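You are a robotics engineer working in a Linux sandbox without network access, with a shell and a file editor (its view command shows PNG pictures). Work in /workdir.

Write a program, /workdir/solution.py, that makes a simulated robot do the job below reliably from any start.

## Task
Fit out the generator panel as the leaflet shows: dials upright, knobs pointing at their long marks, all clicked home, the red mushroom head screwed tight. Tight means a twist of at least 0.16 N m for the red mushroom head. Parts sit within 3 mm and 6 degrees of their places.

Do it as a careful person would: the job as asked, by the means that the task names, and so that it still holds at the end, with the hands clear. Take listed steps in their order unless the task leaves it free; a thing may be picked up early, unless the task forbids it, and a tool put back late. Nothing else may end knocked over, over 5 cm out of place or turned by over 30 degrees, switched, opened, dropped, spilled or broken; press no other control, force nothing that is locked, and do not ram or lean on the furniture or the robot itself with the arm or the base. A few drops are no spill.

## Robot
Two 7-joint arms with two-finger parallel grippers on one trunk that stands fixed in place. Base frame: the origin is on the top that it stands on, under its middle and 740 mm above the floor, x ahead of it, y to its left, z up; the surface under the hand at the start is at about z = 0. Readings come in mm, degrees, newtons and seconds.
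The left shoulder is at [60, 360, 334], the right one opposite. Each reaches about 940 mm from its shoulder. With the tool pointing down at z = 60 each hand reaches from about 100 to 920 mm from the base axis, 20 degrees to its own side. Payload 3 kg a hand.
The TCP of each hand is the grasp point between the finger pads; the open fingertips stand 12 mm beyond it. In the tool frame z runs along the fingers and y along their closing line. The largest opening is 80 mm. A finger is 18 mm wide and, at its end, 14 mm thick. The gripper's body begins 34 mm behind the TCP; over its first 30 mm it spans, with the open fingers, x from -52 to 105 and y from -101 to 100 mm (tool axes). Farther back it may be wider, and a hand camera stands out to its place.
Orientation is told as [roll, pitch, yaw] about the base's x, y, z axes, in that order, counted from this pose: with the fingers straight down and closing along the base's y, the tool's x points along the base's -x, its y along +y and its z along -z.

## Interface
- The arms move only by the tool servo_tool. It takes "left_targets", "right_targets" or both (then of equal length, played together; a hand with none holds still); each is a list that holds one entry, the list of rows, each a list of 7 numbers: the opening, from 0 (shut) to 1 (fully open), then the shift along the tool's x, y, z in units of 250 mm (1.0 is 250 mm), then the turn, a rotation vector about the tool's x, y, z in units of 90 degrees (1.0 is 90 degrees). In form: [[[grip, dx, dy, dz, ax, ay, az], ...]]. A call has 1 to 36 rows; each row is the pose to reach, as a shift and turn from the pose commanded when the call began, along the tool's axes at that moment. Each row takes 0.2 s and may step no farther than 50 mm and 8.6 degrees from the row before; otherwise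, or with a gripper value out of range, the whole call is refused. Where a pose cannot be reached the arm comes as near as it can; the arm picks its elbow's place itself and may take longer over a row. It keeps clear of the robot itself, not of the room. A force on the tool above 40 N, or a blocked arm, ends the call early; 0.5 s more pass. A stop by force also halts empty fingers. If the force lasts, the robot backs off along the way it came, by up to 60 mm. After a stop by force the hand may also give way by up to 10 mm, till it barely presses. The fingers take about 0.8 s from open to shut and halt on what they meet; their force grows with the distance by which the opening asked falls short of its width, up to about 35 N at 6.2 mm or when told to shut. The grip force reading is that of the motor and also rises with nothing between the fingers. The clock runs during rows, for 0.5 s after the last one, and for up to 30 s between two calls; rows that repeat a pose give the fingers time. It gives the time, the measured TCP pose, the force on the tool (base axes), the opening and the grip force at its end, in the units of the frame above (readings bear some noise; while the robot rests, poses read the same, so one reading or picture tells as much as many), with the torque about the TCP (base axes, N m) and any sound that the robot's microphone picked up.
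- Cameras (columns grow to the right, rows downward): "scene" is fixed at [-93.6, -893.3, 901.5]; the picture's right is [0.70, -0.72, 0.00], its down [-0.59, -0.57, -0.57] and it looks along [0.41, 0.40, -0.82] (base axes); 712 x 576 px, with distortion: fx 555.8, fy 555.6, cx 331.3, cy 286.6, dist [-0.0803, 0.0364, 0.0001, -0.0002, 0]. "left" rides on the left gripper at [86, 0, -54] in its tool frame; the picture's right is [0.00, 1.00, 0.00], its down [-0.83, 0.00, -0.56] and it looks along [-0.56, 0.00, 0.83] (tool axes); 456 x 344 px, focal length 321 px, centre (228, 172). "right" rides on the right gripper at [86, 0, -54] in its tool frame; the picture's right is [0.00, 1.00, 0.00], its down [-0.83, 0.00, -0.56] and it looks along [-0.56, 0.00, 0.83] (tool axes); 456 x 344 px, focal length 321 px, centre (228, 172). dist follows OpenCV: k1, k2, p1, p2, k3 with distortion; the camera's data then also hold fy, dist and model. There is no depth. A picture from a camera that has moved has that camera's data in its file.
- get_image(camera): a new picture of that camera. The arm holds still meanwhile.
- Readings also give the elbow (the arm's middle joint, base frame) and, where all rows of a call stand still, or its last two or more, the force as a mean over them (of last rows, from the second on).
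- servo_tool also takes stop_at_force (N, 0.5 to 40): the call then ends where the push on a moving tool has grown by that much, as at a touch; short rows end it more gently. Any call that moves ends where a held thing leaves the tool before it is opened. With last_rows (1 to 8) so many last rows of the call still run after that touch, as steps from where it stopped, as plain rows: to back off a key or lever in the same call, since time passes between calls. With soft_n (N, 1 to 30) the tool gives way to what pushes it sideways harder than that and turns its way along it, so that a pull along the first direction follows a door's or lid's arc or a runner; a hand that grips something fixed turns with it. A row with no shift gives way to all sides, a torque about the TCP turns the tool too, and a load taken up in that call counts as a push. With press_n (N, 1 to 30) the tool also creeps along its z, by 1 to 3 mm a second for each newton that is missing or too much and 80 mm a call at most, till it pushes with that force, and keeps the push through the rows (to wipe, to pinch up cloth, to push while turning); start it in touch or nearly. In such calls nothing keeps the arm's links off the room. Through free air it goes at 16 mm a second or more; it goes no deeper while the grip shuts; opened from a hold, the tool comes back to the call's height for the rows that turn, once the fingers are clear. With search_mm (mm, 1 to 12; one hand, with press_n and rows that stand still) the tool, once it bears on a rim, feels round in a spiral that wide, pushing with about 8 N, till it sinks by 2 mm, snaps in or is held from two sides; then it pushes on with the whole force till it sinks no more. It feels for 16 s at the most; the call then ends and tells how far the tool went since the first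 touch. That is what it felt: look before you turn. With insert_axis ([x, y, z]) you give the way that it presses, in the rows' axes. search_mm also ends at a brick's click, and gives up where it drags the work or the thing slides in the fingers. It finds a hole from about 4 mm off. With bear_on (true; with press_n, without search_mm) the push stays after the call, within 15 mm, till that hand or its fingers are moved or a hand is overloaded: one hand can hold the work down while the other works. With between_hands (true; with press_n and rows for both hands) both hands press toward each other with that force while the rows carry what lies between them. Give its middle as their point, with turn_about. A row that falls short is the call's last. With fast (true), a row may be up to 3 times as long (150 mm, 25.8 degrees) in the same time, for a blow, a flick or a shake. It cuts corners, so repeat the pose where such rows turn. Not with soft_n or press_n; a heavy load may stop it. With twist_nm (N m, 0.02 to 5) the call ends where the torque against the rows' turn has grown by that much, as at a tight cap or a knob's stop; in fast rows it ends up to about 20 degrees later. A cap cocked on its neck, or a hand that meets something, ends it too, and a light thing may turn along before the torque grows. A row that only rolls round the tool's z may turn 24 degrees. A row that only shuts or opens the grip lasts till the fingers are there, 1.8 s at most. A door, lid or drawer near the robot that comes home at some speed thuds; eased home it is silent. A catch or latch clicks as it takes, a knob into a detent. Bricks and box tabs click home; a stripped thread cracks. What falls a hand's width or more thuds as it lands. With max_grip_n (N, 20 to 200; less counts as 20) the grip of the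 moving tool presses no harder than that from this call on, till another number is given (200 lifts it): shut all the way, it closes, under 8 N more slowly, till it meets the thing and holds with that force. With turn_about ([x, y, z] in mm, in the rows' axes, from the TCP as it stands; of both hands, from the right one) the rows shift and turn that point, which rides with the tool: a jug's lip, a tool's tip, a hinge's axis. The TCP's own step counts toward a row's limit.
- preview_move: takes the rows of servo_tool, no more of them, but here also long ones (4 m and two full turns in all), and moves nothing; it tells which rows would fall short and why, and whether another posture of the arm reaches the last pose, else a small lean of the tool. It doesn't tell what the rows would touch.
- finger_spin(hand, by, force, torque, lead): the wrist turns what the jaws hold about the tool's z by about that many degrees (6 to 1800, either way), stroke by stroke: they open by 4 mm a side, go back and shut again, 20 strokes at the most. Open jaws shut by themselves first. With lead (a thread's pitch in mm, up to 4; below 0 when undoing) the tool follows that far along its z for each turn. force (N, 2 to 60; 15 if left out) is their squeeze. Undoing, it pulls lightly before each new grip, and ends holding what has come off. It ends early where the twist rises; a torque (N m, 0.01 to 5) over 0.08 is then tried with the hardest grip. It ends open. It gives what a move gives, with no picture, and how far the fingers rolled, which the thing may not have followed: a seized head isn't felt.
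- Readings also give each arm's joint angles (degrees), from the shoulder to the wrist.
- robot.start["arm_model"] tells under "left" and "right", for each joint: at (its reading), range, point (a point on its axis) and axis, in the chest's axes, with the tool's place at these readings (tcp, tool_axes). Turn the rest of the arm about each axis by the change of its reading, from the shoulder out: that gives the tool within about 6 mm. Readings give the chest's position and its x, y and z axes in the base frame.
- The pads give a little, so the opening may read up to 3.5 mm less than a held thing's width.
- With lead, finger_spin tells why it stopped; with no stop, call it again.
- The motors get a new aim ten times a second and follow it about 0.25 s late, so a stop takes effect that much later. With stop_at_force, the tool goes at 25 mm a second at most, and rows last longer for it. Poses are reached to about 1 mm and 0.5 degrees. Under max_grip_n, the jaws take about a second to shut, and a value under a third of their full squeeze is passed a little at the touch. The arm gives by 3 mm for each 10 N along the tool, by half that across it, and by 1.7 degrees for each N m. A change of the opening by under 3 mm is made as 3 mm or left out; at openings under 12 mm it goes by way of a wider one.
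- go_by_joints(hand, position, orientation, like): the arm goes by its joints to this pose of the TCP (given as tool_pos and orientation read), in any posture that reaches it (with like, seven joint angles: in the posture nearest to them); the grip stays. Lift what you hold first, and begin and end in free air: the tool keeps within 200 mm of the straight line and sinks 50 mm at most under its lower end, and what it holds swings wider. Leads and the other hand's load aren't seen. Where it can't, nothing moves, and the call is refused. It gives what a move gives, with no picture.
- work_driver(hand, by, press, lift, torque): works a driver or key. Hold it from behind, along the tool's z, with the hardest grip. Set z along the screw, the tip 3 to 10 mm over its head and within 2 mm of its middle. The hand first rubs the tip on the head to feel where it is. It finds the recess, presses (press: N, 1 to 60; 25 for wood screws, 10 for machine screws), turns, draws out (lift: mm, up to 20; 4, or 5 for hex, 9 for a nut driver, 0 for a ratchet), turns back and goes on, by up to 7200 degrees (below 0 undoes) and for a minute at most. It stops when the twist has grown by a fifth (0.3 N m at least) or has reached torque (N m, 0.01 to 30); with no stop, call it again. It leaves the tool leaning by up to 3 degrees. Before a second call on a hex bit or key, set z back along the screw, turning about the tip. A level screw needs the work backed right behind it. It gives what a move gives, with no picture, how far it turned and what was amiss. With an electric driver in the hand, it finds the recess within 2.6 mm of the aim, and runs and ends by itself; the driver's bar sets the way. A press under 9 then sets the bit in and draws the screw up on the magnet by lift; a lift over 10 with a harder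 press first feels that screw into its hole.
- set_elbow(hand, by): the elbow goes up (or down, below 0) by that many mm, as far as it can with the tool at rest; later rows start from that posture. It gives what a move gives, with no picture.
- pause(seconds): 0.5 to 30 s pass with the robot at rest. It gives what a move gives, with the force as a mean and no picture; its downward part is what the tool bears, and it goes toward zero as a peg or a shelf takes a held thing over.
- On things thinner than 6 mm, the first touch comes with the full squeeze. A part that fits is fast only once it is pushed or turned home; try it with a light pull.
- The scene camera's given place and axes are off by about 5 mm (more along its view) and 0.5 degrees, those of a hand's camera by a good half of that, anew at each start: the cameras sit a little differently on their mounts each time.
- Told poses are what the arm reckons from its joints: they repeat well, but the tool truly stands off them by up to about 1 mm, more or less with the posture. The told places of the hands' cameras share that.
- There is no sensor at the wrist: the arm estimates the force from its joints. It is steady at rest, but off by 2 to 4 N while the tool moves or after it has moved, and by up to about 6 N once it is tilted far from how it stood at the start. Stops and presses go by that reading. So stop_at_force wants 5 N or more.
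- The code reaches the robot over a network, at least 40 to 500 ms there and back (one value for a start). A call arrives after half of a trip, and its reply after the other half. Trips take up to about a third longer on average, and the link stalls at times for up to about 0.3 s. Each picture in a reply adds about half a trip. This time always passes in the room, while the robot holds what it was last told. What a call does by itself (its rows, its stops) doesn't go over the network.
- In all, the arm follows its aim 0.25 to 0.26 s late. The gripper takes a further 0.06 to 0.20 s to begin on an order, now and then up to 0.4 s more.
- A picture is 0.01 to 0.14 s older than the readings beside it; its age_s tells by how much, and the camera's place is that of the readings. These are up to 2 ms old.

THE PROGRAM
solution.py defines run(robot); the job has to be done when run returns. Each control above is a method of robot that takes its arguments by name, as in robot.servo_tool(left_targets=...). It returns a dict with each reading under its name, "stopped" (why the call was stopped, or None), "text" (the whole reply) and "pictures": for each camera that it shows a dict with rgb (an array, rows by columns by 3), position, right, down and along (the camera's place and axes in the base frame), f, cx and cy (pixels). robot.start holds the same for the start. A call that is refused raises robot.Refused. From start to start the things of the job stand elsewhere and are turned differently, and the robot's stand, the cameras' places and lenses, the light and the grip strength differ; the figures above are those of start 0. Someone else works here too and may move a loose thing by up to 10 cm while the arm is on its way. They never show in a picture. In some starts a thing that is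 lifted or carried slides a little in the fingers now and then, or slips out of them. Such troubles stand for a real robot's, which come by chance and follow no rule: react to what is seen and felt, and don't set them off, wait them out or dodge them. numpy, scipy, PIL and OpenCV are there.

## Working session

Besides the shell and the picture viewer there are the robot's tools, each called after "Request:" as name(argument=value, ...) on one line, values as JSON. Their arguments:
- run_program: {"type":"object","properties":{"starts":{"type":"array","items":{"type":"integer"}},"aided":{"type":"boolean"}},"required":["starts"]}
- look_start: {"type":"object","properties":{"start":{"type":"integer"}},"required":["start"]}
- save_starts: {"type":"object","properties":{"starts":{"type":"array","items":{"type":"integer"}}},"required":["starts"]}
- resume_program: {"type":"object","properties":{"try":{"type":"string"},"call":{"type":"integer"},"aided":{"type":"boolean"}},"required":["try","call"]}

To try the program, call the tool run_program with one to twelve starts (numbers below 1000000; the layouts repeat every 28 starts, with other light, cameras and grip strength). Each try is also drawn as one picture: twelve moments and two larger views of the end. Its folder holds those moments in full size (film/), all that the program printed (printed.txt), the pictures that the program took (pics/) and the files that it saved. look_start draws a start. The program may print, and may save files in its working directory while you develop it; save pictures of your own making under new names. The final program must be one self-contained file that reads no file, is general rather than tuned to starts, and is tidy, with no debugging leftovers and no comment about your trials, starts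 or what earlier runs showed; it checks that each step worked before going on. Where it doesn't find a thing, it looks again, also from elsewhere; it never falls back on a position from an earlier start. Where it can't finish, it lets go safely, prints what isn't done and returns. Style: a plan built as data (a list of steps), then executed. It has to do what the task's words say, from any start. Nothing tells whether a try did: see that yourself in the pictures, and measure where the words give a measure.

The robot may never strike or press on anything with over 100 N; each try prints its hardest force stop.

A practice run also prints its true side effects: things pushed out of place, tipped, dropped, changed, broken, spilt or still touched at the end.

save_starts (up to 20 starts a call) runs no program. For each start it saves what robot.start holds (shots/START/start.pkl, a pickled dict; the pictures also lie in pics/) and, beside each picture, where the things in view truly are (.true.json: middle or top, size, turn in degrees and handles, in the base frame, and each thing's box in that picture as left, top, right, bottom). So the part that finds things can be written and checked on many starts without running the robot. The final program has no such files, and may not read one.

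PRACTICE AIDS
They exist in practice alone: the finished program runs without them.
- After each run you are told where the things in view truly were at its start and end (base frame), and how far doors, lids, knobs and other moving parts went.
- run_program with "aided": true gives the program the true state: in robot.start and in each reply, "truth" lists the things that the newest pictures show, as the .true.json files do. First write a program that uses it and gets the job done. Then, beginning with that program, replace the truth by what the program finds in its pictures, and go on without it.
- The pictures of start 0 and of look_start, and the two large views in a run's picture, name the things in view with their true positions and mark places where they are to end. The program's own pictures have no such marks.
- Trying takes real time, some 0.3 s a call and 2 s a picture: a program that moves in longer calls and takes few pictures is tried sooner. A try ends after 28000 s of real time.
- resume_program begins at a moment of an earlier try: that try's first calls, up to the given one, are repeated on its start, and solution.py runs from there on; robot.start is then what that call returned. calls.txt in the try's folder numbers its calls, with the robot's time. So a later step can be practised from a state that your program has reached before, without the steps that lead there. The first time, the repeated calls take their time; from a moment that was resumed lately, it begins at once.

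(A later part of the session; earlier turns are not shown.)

Request:
run_program(starts=[0,1,2,6,7,8,9,11,13,14,15,16], aided=true)

```text
start 0: the program ran to its end; ended at 768 s after 342 calls; force stops 0; side effects: none; picture: runs/022_start0/film.png
truly, at the start (base frame, mm): yellow stop collar middle [492.0, -219.0, 5.0], turned -105.0 degrees; grey panel meter middle [439.0, -137.0, 21.0], turned -98.0 degrees; white panel meter middle [291.0, -152.0, 21.0], turned -71.0 degrees; white pilot lamp middle [349.0, -707.0, 19.0], turned -86.0 degrees; yellow pilot lamp middle [241.0, -669.0, 19.0], turned -97.0 degrees; green pilot lamp middle [171.0, -692.0, 19.0], turned -118.0 degrees; blue pilot lamp middle [419.0, -644.0, 19.0], turned -97.0 degrees; red pilot lamp middle [297.0, -696.0, 19.0], turned -79.0 degrees; square green pushbutton middle [362.0, -642.0, 19.0], turned -62.0 degrees; square red pushbutton middle [410.0, -721.0, 19.0], turned -80.0 degrees; square black pushbutton middle [167.0, -641.0, 19.0], turned -92.0 degrees; black pointer knob middle [298.0, -246.0, 10.0], turned -76.0 degrees; blue pointer knob middle [183.0, -294.0, 10.0], turned -86.0 degrees; red mushroom head middle [363.0, -208.0, 13.0], turned -97.0 degrees; leaflet middle [556.0, -543.0, 133.0], turned -89.0 degrees; teal caddy middle [333.0, 25.0, 14.0], turned -90.0 degrees
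truly, at the end (base frame, mm): yellow stop collar middle [390.0, -562.0, 55.0], turned -90.0 degrees; black panel meter middle [390.0, -342.0, 41.0], turned -90.0 degrees; grey panel meter middle [390.0, -416.0, 41.0], turned -90.0 degrees; white panel meter middle [390.0, -490.0, 41.0], turned -90.0 degrees; white pilot lamp middle [325.0, -334.0, 45.0], turned -26.0 degrees; yellow pilot lamp middle [325.0, -392.0, 45.0], turned -38.0 degrees; green pilot lamp middle [325.0, -450.0, 45.0], turned -43.0 degrees; blue pilot lamp middle [325.0, -508.0, 45.0], turned -76.0 degrees; red pilot lamp middle [325.0, -566.0, 45.0], turned -27.0 degrees; square green pushbutton middle [268.0, -334.0, 45.0], turned 0.0 degrees; square red pushbutton middle [268.0, -392.0, 45.0], turned 0.0 degrees; square black pushbutton middle [268.0, -450.0, 45.0], turned 0.0 degrees; black pointer knob middle [268.0, -508.0, 60.0], turned -91.0 degrees; blue pointer knob middle [183.0, -294.0, 10.0], turned -86.0 degrees
red button: things have shifted round the red button
blue knob: the left camera cannot get a view of [ 331. -330.   50.]
blue knob: the left camera cannot get a view of [ 331. -330.   50.]
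blue knob: the left camera cannot get a view of [ 331. -330.   50.]
blue knob: go_by_joints was refused: it found no way there; nothing moved
blue knob: things have shifted round the blue knob
blue knob: go_by_joints was refused: it found no way there; nothing moved
blue knob: go_by_joints was refused: it found no way there; nothing moved
blue knob: go_by_joints was refused: it found no way there; nothing moved
blue knob: go_by_joints was refused: it found no way there; nothing moved
blue knob: go_by_joints was refused: it found no way there; nothing moved
Not done: fit the blue knob: go_by_joints was refused: it found no way there; nothing moved

start 1: the program ran to its end; ended at 688 s after 344 calls; force stops 0; side effects: none; picture: runs/022_start1/film.png
truly, at the start (base frame, mm): yellow stop collar middle [423.0, -148.0, 5.0], turned -76.0 degrees; black panel meter middle [188.0, -56.0, 21.0], turned -83.0 degrees; grey panel meter middle [455.0, -31.0, 21.0], turned -86.0 degrees; white panel meter middle [292.0, -60.0, 21.0], turned -76.0 degrees; white pilot lamp middle [368.0, -622.0, 19.0], turned -105.0 degrees; yellow pilot lamp middle [176.0, -455.0, 19.0], turned -76.0 degrees; green pilot lamp middle [243.0, -592.0, 19.0], turned -77.0 degrees; blue pilot lamp middle [418.0, -582.0, 19.0], turned -104.0 degrees; red pilot lamp middle [300.0, -643.0, 19.0], turned -91.0 degrees; square green pushbutton middle [346.0, -571.0, 19.0], turned -105.0 degrees; square red pushbutton middle [421.0, -652.0, 19.0], turned -76.0 degrees; square black pushbutton middle [178.0, -509.0, 19.0], turned -53.0 degrees; black pointer knob middle [168.0, -144.0, 10.0], turned -125.0 degrees; blue pointer knob middle [116.0, -229.0, 10.0], turned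 -65.0 degrees; red mushroom head middle [358.0, -106.0, 13.0], turned -89.0 degrees; leaflet middle [584.0, -394.0, 133.0], turned -89.0 degrees
truly, at the end (base frame, mm): yellow stop collar middle [391.0, -462.0, 55.0], turned 142.0 degrees; grey panel meter middle [390.0, -316.0, 41.0], turned -90.0 degrees; white panel meter middle [390.0, -390.0, 41.0], turned -90.0 degrees; yellow pilot lamp middle [195.0, -450.0, 13.0], turned -88.0 degrees; green pilot lamp middle [325.0, -350.0, 45.0], turned -24.0 degrees; blue pilot lamp middle [325.0, -408.0, 45.0], turned -77.0 degrees; red pilot lamp middle [325.0, -466.0, 45.0], turned -57.0 degrees; blue pointer knob middle [268.0, -466.0, 60.0], turned -87.0 degrees; red mushroom head middle [390.0, -462.0, 78.0], turned -57.0 degrees
yellow lamp: the yellow lamp slipped out of the fingers
Not done: fit the yellow lamp: the yellow lamp is not in sight

start 2: the program ran to its end; ended at 798 s after 375 calls; force stops 0; side effects: none; picture: runs/022_start2/film.png
truly, at the start (base frame, mm): yellow stop collar middle [445.0, -238.0, 5.0], turned -82.0 degrees; black panel meter middle [163.0, -199.0, 21.0], turned -67.0 degrees; grey panel meter middle [437.0, -168.0, 21.0], turned -85.0 degrees; white panel meter middle [313.0, -154.0, 21.0], turned -74.0 degrees; white pilot lamp middle [350.0, -708.0, 19.0], turned -98.0 degrees; yellow pilot lamp middle [289.0, -678.0, 19.0], turned -99.0 degrees; green pilot lamp middle [202.0, -727.0, 19.0], turned -121.0 degrees; blue pilot lamp middle [401.0, -629.0, 19.0], turned -95.0 degrees; red pilot lamp middle [277.0, -740.0, 19.0], turned -97.0 degrees; square green pushbutton middle [478.0, -620.0, 19.0], turned -56.0 degrees; square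 red pushbutton middle [458.0, -723.0, 19.0], turned -89.0 degrees; square black pushbutton middle [184.0, -623.0, 19.0], turned -115.0 degrees; black pointer knob middle [322.0, -247.0, 10.0], turned -73.0 degrees; blue pointer knob middle [159.0, -266.0, 10.0], turned -116.0 degrees; red mushroom head middle [377.0, -250.0, 13.0], turned -86.0 degrees; leaflet middle [588.0, -325.0, 133.0], turned -89.0 degrees
truly, at the end (base frame, mm): yellow stop collar middle [391.0, -562.0, 55.0], turned -142.0 degrees; black panel meter middle [390.0, -342.0, 41.0], turned -90.0 degrees; grey panel meter middle [390.0, -416.0, 41.0], turned -90.0 degrees; white panel meter middle [390.0, -490.0, 41.0], turned -90.0 degrees; white pilot lamp middle [325.0, -334.0, 45.0], turned -38.0 degrees; yellow pilot lamp middle [325.0, -392.0, 45.0], turned -46.0 degrees; green pilot lamp middle [325.0, -450.0, 45.0], turned -54.0 degrees; blue pilot lamp middle [325.0, -508.0, 45.0], turned -11.0 degrees; red pilot lamp middle [325.0, -566.0, 45.0], turned -43.0 degrees; square green pushbutton middle [268.0, -334.0, 45.0], turned 0.0 degrees; square red pushbutton middle [268.0, -392.0, 45.0], turned -90.0 degrees; square black pushbutton middle [268.0, -450.0, 45.0], turned -90.0 degrees; black pointer knob middle [268.0, -508.0, 60.0], turned -91.0 degrees; blue pointer knob middle [268.0, -566.0, 60.0], turned -93.0 degrees; red mushroom head middle [390.0, -562.0, 78.0], turned 125.0 degrees
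black meter: the left camera cannot get a view of [ 329. -330.   50.]
black meter: the left camera cannot get a view of [ 329. -330.   50.]
black meter: the left camera cannot get a view of [ 329. -330.   50.]

start 6: the program ran to its end; ended at 779 s after 347 calls; force stops 0; side effects: none; picture: runs/022_start6/film.png
truly, at the start (base frame, mm): yellow stop collar middle [446.0, -126.0, 5.0], turned -89.0 degrees; black panel meter middle [165.0, -61.0, 21.0], turned -59.0 degrees; grey panel meter middle [446.0, -41.0, 21.0], turned -94.0 degrees; white panel meter middle [306.0, -39.0, 21.0], turned -95.0 degrees; white pilot lamp middle [241.0, -575.0, 19.0], turned -96.0 degrees; yellow pilot lamp middle [311.0, -569.0, 19.0], turned -97.0 degrees; green pilot lamp middle [207.0, -629.0, 19.0], turned -94.0 degrees; blue pilot lamp middle [461.0, -584.0, 19.0], turned -59.0 degrees; red pilot lamp middle [292.0, -620.0, 19.0], turned -122.0 degrees; square green pushbutton middle [358.0, -570.0, 19.0], turned -86.0 degrees; square red pushbutton middle [445.0, -651.0, 19.0], turned -112.0 degrees; square black pushbutton middle [143.0, -488.0, 19.0], turned -98.0 degrees; black pointer knob middle [167.0, -239.0, 10.0], turned -117.0 degrees; blue pointer knob middle [156.0, -148.0, 10.0], turned -106.0 degrees; red mushroom head middle [357.0, -127.0, 13.0], turned -87.0 degrees; leaflet middle [598.0, -304.0, 133.0], turned -94.0 degrees
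truly, at the end (base frame, mm): yellow stop collar middle [390.0, -462.0, 55.0], turned 31.0 degrees; black panel meter middle [390.0, -242.0, 41.0], turned -90.0 degrees; grey panel meter middle [390.0, -316.0, 41.0], turned -90.0 degrees; white panel meter middle [390.0, -390.0, 41.0], turned -90.0 degrees; white pilot lamp middle [325.0, -234.0, 45.0], turned -21.0 degrees; yellow pilot lamp middle [325.0, -292.0, 45.0], turned -45.0 degrees; green pilot lamp middle [325.0, -350.0, 45.0], turned -34.0 degrees; blue pilot lamp middle [325.0, -408.0, 45.0], turned -52.0 degrees; red pilot lamp middle [325.0, -466.0, 45.0], turned -99.0 degrees; square green pushbutton middle [268.0, -234.0, 45.0], turned 0.0 degrees; square red pushbutton middle [268.0, -292.0, 45.0], turned -90.0 degrees; square black pushbutton middle [268.0, -350.0, 45.0], turned 0.0 degrees; black pointer knob middle [268.0, -408.0, 60.0], turned -89.0 degrees; blue pointer knob middle [268.0, -466.0, 60.0], turned -89.0 degrees; red mushroom head middle [390.0, -462.0, 78.0], turned -30.0 degrees

start 7: the program ran to its end; ended at 735 s after 372 calls; force stops 0; side effects: none; picture: runs/022_start7/film.png
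truly, at the start (base frame, mm): yellow stop collar middle [441.0, -235.0, 5.0], turned -89.0 degrees; black panel meter middle [188.0, -168.0, 21.0], turned -74.0 degrees; grey panel meter middle [437.0, -141.0, 21.0], turned -107.0 degrees; white panel meter middle [263.0, -146.0, 21.0], turned -100.0 degrees; white pilot lamp middle [351.0, -705.0, 19.0], turned -125.0 degrees; yellow pilot lamp middle [290.0, -667.0, 19.0], turned -90.0 degrees; green pilot lamp middle [243.0, -662.0, 19.0], turned -105.0 degrees; blue pilot lamp middle [422.0, -710.0, 19.0], turned -93.0 degrees; square green pushbutton middle [374.0, -651.0, 19.0], turned -86.0 degrees; square red pushbutton middle [526.0, -665.0, 19.0], turned -92.0 degrees; black pointer knob middle [321.0, -217.0, 10.0], turned -96.0 degrees; blue pointer knob middle [170.0, -253.0, 10.0], turned -126.0 degrees; red mushroom head middle [380.0, -242.0, 13.0], turned -88.0 degrees; teal caddy middle [333.0, 25.0, 14.0], turned -90.0 degrees; leaflet middle [582.0, -344.0, 133.0], turned -89.0 degrees; swab tube middle [433.0, 180.0, 40.0], turned -90.0 degrees
truly, at the end (base frame, mm): yellow stop collar middle [390.0, -563.0, 55.0], turned -156.0 degrees; black panel meter middle [390.0, -342.0, 41.0], turned -90.0 degrees; grey panel meter middle [390.0, -416.0, 41.0], turned -90.0 degrees; white panel meter middle [390.0, -490.0, 41.0], turned -90.0 degrees; white pilot lamp middle [325.0, -334.0, 45.0], turned -57.0 degrees; yellow pilot lamp middle [325.0, -392.0, 45.0], turned -60.0 degrees; green pilot lamp middle [325.0, -450.0, 45.0], turned -53.0 degrees; blue pilot lamp middle [325.0, -508.0, 45.0], turned -49.0 degrees; square green pushbutton middle [268.0, -334.0, 45.0], turned 0.0 degrees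; square red pushbutton middle [268.0, -392.0, 45.0], turned 0.0 degrees; square black pushbutton middle [268.0, -450.0, 45.0], turned 0.0 degrees; blue pointer knob middle [268.0, -566.0, 60.0], turned -90.0 degrees; red mushroom head middle [390.0, -562.0, 78.0], turned -178.0 degrees
black knob: things have shifted round the black knob
blue knob: the left camera cannot get a view of [ 331. -331.   50.]
blue knob: the left camera cannot get a view of [ 331. -331.   50.]
blue knob: the left camera cannot get a view of [ 331. -331.   50.]
blue knob: go_by_joints was refused: it found no way there; nothing moved
blue knob: go_by_joints was refused: it found no way there; nothing moved
blue knob: go_by_joints was refused: it found no way there; nothing moved
blue knob: go_by_joints was refused: it found no way there; nothing moved
blue knob: go_by_joints was refused: it found no way there; nothing moved

start 8: the program ran to its end; ended at 854 s after 414 calls; force stops 0; side effects: none; picture: runs/022_start8/film.png
truly, at the start (base frame, mm): yellow stop collar middle [447.0, -242.0, 5.0], turned -85.0 degrees; grey panel meter middle [420.0, -150.0, 21.0], turned -81.0 degrees; white panel meter middle [329.0, -160.0, 21.0], turned -112.0 degrees; white pilot lamp middle [408.0, -751.0, 19.0], turned -87.0 degrees; yellow pilot lamp middle [292.0, -663.0, 19.0], turned -85.0 degrees; green pilot lamp middle [357.0, -748.0, 19.0], turned -107.0 degrees; blue pilot lamp middle [423.0, -677.0, 19.0], turned -101.0 degrees; red pilot lamp middle [236.0, -713.0, 19.0], turned -100.0 degrees; square green pushbutton middle [376.0, -674.0, 19.0], turned -86.0 degrees; square red pushbutton middle [483.0, -689.0, 19.0], turned -68.0 degrees; square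 black pushbutton middle [169.0, -621.0, 19.0], turned -106.0 degrees; red mushroom head middle [358.0, -246.0, 13.0], turned -112.0 degrees; leaflet middle [604.0, -415.0, 133.0], turned -85.0 degrees
truly, at the end (base frame, mm): yellow stop collar middle [390.0, -561.0, 55.0], turned 24.0 degrees; white panel meter middle [390.0, -490.0, 41.0], turned -90.0 degrees; red pilot lamp middle [325.0, -566.0, 45.0], turned -48.0 degrees; black pointer knob middle [268.0, -508.0, 60.0], turned -89.0 degrees; blue pointer knob middle [268.0, -566.0, 60.0], turned -89.0 degrees; red mushroom head middle [390.0, -562.0, 78.0], turned -36.0 degrees
yellow collar: things have shifted round the yellow collar
black button: the black button slipped out of the fingers
black knob: the left camera cannot get a view of [ 330. -330.   50.]
black knob: the left camera cannot get a view of [ 330. -330.   50.]
black knob: the left camera cannot get a view of [ 330. -330.   50.]
black knob: go_by_joints was refused: it found no way there; nothing moved
black knob: go_by_joints was refused: it found no way there; nothing moved
black knob: go_by_joints was refused: it found no way there; nothing moved

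start 9: the program ran to its end; ended at 714 s after 351 calls; force stops 0; side effects: none; picture: runs/022_start9/film.png
truly, at the start (base frame, mm): yellow stop collar middle [480.0, -139.0, 5.0], turned -72.0 degrees; black panel meter middle [120.0, -93.0, 21.0], turned -110.0 degrees; grey panel meter middle [416.0, -45.0, 21.0], turned -83.0 degrees; white panel meter middle [236.0, -60.0, 21.0], turned -77.0 degrees; white pilot lamp middle [372.0, -616.0, 19.0], turned -103.0 degrees; yellow pilot lamp middle [266.0, -579.0, 19.0], turned -89.0 degrees; green pilot lamp middle [189.0, -641.0, 19.0], turned -117.0 degrees; blue pilot lamp middle [419.0, -542.0, 19.0], turned -90.0 degrees; red pilot lamp middle [165.0, -502.0, 19.0], turned -86.0 degrees; square green pushbutton middle [354.0, -549.0, 19.0], turned -79.0 degrees; square red pushbutton middle [423.0, -646.0, 19.0], turned -77.0 degrees; square black pushbutton middle [212.0, -578.0, 19.0], turned -92.0 degrees; black pointer knob middle [194.0, -246.0, 10.0], turned -102.0 degrees; blue pointer knob middle [205.0, -135.0, 10.0], turned -119.0 degrees; red mushroom head middle [354.0, -136.0, 13.0], turned -92.0 degrees; leaflet middle [592.0, -445.0, 133.0], turned -95.0 degrees
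truly, at the end (base frame, mm): yellow stop collar middle [391.0, -462.0, 55.0], turned -109.0 degrees; black panel meter middle [390.0, -242.0, 41.0], turned -89.0 degrees; grey panel meter middle [390.0, -316.0, 41.0], turned -90.0 degrees; white panel meter middle [390.0, -390.0, 41.0], turned -90.0 degrees; white pilot lamp middle [325.0, -234.0, 45.0], turned -42.0 degrees; yellow pilot lamp middle [325.0, -292.0, 45.0], turned -35.0 degrees; green pilot lamp middle [325.0, -350.0, 45.0], turned -49.0 degrees; blue pilot lamp middle [325.0, -408.0, 45.0], turned -44.0 degrees; red pilot lamp middle [325.0, -466.0, 45.0], turned -122.0 degrees; square green pushbutton middle [268.0, -234.0, 45.0], turned 1.0 degrees; square red pushbutton middle [268.0, -292.0, 45.0], turned -90.0 degrees; square black pushbutton middle [268.0, -350.0, 45.0], turned 0.0 degrees; black pointer knob middle [268.0, -408.0, 60.0], turned -90.0 degrees; blue pointer knob middle [268.0, -466.0, 60.0], turned -90.0 degrees; red mushroom head middle [390.0, -462.0, 78.0], turned 133.0 degrees
black knob: go_by_joints was refused: it found no way there; nothing moved
black knob: go_by_joints was refused: it found no way there; nothing moved
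black knob: go_by_joints was refused: it found no way there; nothing moved
black knob: go_by_joints was refused: it found no way there; nothing moved

start 11: the program ran to its end; ended at 734 s after 389 calls; force stops 0; side effects: none; picture: runs/022_start11/film.png
truly, at the start (base frame, mm): yellow stop collar middle [440.0, -256.0, 5.0], turned -87.0 degrees; grey panel meter middle [423.0, -133.0, 21.0], turned -95.0 degrees; white panel meter middle [303.0, -168.0, 21.0], turned -75.0 degrees; white pilot lamp middle [348.0, -741.0, 19.0], turned -78.0 degrees; yellow pilot lamp middle [171.0, -546.0, 19.0], turned -101.0 degrees; green pilot lamp middle [256.0, -640.0, 19.0], turned -58.0 degrees; blue pilot lamp middle [458.0, -697.0, 19.0], turned -92.0 degrees; red pilot lamp middle [281.0, -729.0, 19.0], turned -101.0 degrees; square green pushbutton middle [360.0, -677.0, 19.0], turned -82.0 degrees; square red pushbutton middle [457.0, -748.0, 19.0], turned -98.0 degrees; square black pushbutton middle [169.0, -641.0, 19.0], turned -67.0 degrees; black pointer knob middle [320.0, -241.0, 10.0], turned -95.0 degrees; red mushroom head middle [377.0, -267.0, 13.0], turned -88.0 degrees; swab tube middle [433.0, 180.0, 40.0], turned -90.0 degrees; teal caddy middle [334.0, 25.0, 14.0], turned -90.0 degrees; small spray bottle middle [366.0, 180.0, 50.0], turned -90.0 degrees
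truly, at the end (base frame, mm): black panel meter middle [390.0, -342.0, 41.0], turned -90.0 degrees; grey panel meter middle [390.0, -416.0, 41.0], turned -90.0 degrees; white panel meter middle [390.0, -490.0, 41.0], turned -90.0 degrees; white pilot lamp middle [325.0, -334.0, 45.0], turned -19.0 degrees; square black pushbutton middle [268.0, -450.0, 45.0], turned -1.0 degrees; black pointer knob middle [268.0, -508.0, 60.0], turned -90.0 degrees; blue pointer knob middle [268.0, -566.0, 60.0], turned -90.0 degrees; red mushroom head middle [390.0, -562.0, 78.0], turned 170.0 degrees
black knob: things have shifted round the black knob
black knob: the left camera cannot get a view of [ 332. -329.   50.]
black knob: the left camera cannot get a view of [ 332. -329.   50.]
black knob: the left camera cannot get a view of [ 332. -329.   50.]

start 13: the program ran to its end; ended at 775 s after 388 calls; force stops 1, the hardest at 41 N; side effects: none; picture: runs/022_start13/film.png
truly, at the start (base frame, mm): yellow stop collar middle [494.0, -243.0, 5.0], turned -88.0 degrees; black panel meter middle [221.0, -144.0, 21.0], turned -81.0 degrees; grey panel meter middle [446.0, -137.0, 21.0], turned -79.0 degrees; white panel meter middle [319.0, -140.0, 21.0], turned -107.0 degrees; white pilot lamp middle [344.0, -749.0, 19.0], turned -96.0 degrees; yellow pilot lamp middle [247.0, -674.0, 19.0], turned -91.0 degrees; green pilot lamp middle [304.0, -661.0, 19.0], turned -72.0 degrees; blue pilot lamp middle [421.0, -688.0, 19.0], turned -83.0 degrees; red pilot lamp middle [238.0, -720.0, 19.0], turned -83.0 degrees; square green pushbutton middle [358.0, -676.0, 19.0], turned -95.0 degrees; square red pushbutton middle [428.0, -745.0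, 19.0], turned -86.0 degrees; square black pushbutton middle [151.0, -535.0, 19.0], turned -91.0 degrees; black pointer knob middle [296.0, -212.0, 10.0], turned -123.0 degrees; blue pointer knob middle [191.0, -219.0, 10.0], turned -115.0 degrees; red mushroom head middle [366.0, -240.0, 13.0], turned -97.0 degrees; teal caddy middle [333.0, 25.0, 14.0], turned -90.0 degrees
truly, at the end (base frame, mm): yellow stop collar middle [390.0, -563.0, 55.0], turned 121.0 degrees; black panel meter middle [390.0, -342.0, 41.0], turned -90.0 degrees; grey panel meter middle [390.0, -416.0, 41.0], turned -90.0 degrees; white panel meter middle [390.0, -490.0, 41.0], turned -90.0 degrees; white pilot lamp middle [325.0, -334.0, 45.0], turned -36.0 degrees; yellow pilot lamp middle [325.0, -392.0, 45.0], turned -40.0 degrees; green pilot lamp middle [325.0, -450.0, 45.0], turned -20.0 degrees; blue pilot lamp middle [325.0, -508.0, 45.0], turned 134.0 degrees; red pilot lamp middle [325.0, -566.0, 45.0], turned -24.0 degrees; square green pushbutton middle [268.0, -334.0, 45.0], turned 0.0 degrees; square red pushbutton middle [268.0, -392.0, 45.0], turned 0.0 degrees; square black pushbutton middle [268.0, -450.0, 45.0], turned 0.0 degrees; black pointer knob middle [268.0, -508.0, 60.0], turned -89.0 degrees; blue pointer knob middle [268.0, -566.0, 60.0], turned -91.0 degrees; red mushroom head middle [390.0, -562.0, 78.0], turned -44.0 degrees
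black meter: the black meter slipped out of the fingers
black button: the black button slipped out of the fingers
black knob: the left camera cannot get a view of [ 331. -330.   50.]
black knob: the left camera cannot get a view of [ 331. -330.   50.]
black knob: the left camera cannot get a view of [ 331. -330.   50.]

start 14: the program ran to its end; ended at 754 s after 336 calls; force stops 0; side effects: none; picture: runs/022_start14/film.png
truly, at the start (base frame, mm): yellow stop collar middle [465.0, -136.0, 5.0], turned -96.0 degrees; black panel meter middle [251.0, -64.0, 21.0], turned -128.0 degrees; grey panel meter middle [416.0, -56.0, 21.0], turned -108.0 degrees; white panel meter middle [345.0, -33.0, 21.0], turned -92.0 degrees; white pilot lamp middle [346.0, -640.0, 19.0], turned -79.0 degrees; yellow pilot lamp middle [239.0, -562.0, 19.0], turned -92.0 degrees; green pilot lamp middle [114.0, -577.0, 19.0], turned -86.0 degrees; blue pilot lamp middle [412.0, -544.0, 19.0], turned -109.0 degrees; red pilot lamp middle [408.0, -636.0, 19.0], turned -84.0 degrees; square green pushbutton middle [464.0, -454.0, 19.0], turned -73.0 degrees; square red pushbutton middle [504.0, -556.0, 19.0], turned -116.0 degrees; square black pushbutton middle [179.0, -550.0, 19.0], turned -100.0 degrees; black pointer knob middle [191.0, -238.0, 10.0], turned -84.0 degrees; red mushroom head middle [372.0, -131.0, 13.0], turned -86.0 degrees; leaflet middle [615.0, -275.0, 133.0], turned -93.0 degrees; teal caddy middle [333.0, 125.0, 14.0], turned -90.0 degrees
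truly, at the end (base frame, mm): black panel meter middle [390.0, -242.0, 41.0], turned -90.0 degrees; grey panel meter middle [390.0, -316.0, 41.0], turned -90.0 degrees; white panel meter middle [390.0, -390.0, 41.0], turned -89.0 degrees; white pilot lamp middle [325.0, -234.0, 45.0], turned -11.0 degrees; yellow pilot lamp middle [325.0, -292.0, 45.0], turned -46.0 degrees; green pilot lamp middle [325.0, -350.0, 45.0], turned -11.0 degrees; blue pilot lamp middle [325.0, -408.0, 45.0], turned -64.0 degrees; red pilot lamp middle [325.0, -466.0, 45.0], turned -69.0 degrees; square green pushbutton middle [268.0, -234.0, 45.0], turned -91.0 degrees; square red pushbutton middle [268.0, -292.0, 45.0], turned 1.0 degrees; square black pushbutton middle [268.0, -350.0, 45.0], turned 0.0 degrees; black pointer knob middle [268.0, -408.0, 60.0], turned -89.0 degrees; blue pointer knob middle [268.0, -466.0, 60.0], turned -90.0 degrees
black knob: go_by_joints was refused: it found no way there; nothing moved
black knob: go_by_joints was refused: it found no way there; nothing moved
black knob: go_by_joints was refused: it found no way there; nothing moved

start 15: the program ran to its end; ended at 775 s after 373 calls; force stops 0; side effects: none; picture: runs/022_start15/film.png
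truly, at the start (base frame, mm): yellow stop collar middle [439.0, -263.0, 5.0], turned -109.0 degrees; black panel meter middle [178.0, -217.0, 21.0], turned -78.0 degrees; grey panel meter middle [472.0, -135.0, 21.0], turned -64.0 degrees; white panel meter middle [367.0, -162.0, 21.0], turned -80.0 degrees; white pilot lamp middle [408.0, -755.0, 19.0], turned -100.0 degrees; yellow pilot lamp middle [180.0, -610.0, 19.0], turned -90.0 degrees; green pilot lamp middle [240.0, -723.0, 19.0], turned -89.0 degrees; blue pilot lamp middle [296.0, -654.0, 19.0], turned -127.0 degrees; red pilot lamp middle [325.0, -744.0, 19.0], turned -117.0 degrees; square green pushbutton middle [371.0, -665.0, 19.0], turned -95.0 degrees; square red pushbutton middle [488.0, -700.0, 19.0], turned -104.0 degrees; square black pushbutton middle [108.0, -619.0, 19.0], turned -129.0 degrees; black pointer knob middle [301.0, -230.0, 10.0], turned -80.0 degrees; blue pointer knob middle [288.0, -179.0, 10.0], turned -101.0 degrees; red mushroom head middle [366.0, -245.0, 13.0], turned -72.0 degrees; teal caddy middle [333.0, 25.0, 14.0], turned -90.0 degrees
truly, at the end (base frame, mm): yellow stop collar middle [391.0, -562.0, 55.0], turned 176.0 degrees; black panel meter middle [390.0, -342.0, 41.0], turned -90.0 degrees; grey panel meter middle [390.0, -416.0, 41.0], turned -90.0 degrees; white panel meter middle [390.0, -490.0, 41.0], turned -90.0 degrees; white pilot lamp middle [325.0, -334.0, 45.0], turned -40.0 degrees; yellow pilot lamp middle [325.0, -392.0, 45.0], turned -23.0 degrees; green pilot lamp middle [325.0, -450.0, 45.0], turned -22.0 degrees; blue pilot lamp middle [325.0, -508.0, 45.0], turned -67.0 degrees; red pilot lamp middle [325.0, -566.0, 45.0],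 turned -72.0 degrees; square green pushbutton middle [268.0, -334.0, 45.0], turned 0.0 degrees; square red pushbutton middle [268.0, -392.0, 45.0], turned 0.0 degrees; square black pushbutton middle [268.0, -450.0, 45.0], turned -90.0 degrees; black pointer knob middle [268.0, -508.0, 60.0], turned -90.0 degrees; blue pointer knob middle [268.0, -566.0, 60.0], turned -91.0 degrees; red mushroom head middle [390.0, -562.0, 78.0], turned -154.0 degrees
black meter: the left camera cannot get a view of [ 330. -330.   50.]
black meter: the left camera cannot get a view of [ 330. -330.   50.]
black meter: the left camera cannot get a view of [ 330. -330.   50.]
black meter: go_by_joints was refused: it found no way there; nothing moved
black meter: go_by_joints was refused: it found no way there; nothing moved
black knob: things have shifted round the black knob

start 16: the program ran to its end; ended at 710 s after 334 calls; force stops 0; side effects: none; picture: runs/022_start16/film.png
truly, at the start (base frame, mm): yellow stop collar middle [433.0, -49.0, 5.0], turned -90.0 degrees; black panel meter middle [141.0, 41.0, 21.0], turned -102.0 degrees; grey panel meter middle [414.0, 48.0, 21.0], turned -121.0 degrees; white panel meter middle [293.0, 24.0, 21.0], turned -97.0 degrees; white pilot lamp middle [417.0, -535.0, 19.0], turned -64.0 degrees; yellow pilot lamp middle [218.0, -478.0, 19.0], turned -83.0 degrees; green pilot lamp middle [245.0, -557.0, 19.0], turned -85.0 degrees; blue pilot lamp middle [435.0, -448.0, 19.0], turned -77.0 degrees; red pilot lamp middle [297.0, -503.0, 19.0], turned -100.0 degrees; square green pushbutton middle [365.0, -451.0, 19.0], turned -114.0 degrees; square red pushbutton middle [506.0, -515.0, 19.0], turned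 -93.0 degrees; square black pushbutton middle [209.0, -423.0, 19.0], turned -63.0 degrees; black pointer knob middle [197.0, -111.0, 10.0], turned -105.0 degrees; blue pointer knob middle [190.0, -58.0, 10.0], turned -111.0 degrees; red mushroom head middle [364.0, -26.0, 13.0], turned -109.0 degrees; leaflet middle [598.0, -174.0, 133.0], turned -87.0 degrees
truly, at the end (base frame, mm): black pointer knob middle [268.0, -308.0, 60.0], turned -91.0 degrees; blue pointer knob middle [268.0, -366.0, 60.0], turned -91.0 degrees
black meter: the fingers missed the black meter
black button: go_by_joints was refused: it found no way there; nothing moved
black button: go_by_joints was refused: it found no way there; nothing moved
black button: go_by_joints was refused: it found no way there; nothing moved
black button: go_by_joints was refused: it found no way there; nothing moved
black button: go_by_joints was refused: it found no way there; nothing moved
black button: go_by_joints was refused: it found no way there; nothing moved
black button: go_by_joints was refused: it found no way there; nothing moved
black button: go_by_joints was refused: it found no way there; nothing moved
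black button: go_by_joints was refused: it found no way there; nothing moved
black button: go_by_joints was refused: it found no way there; nothing moved
Not done: fit the black button: go_by_joints was refused: it found no way there; nothing moved
```

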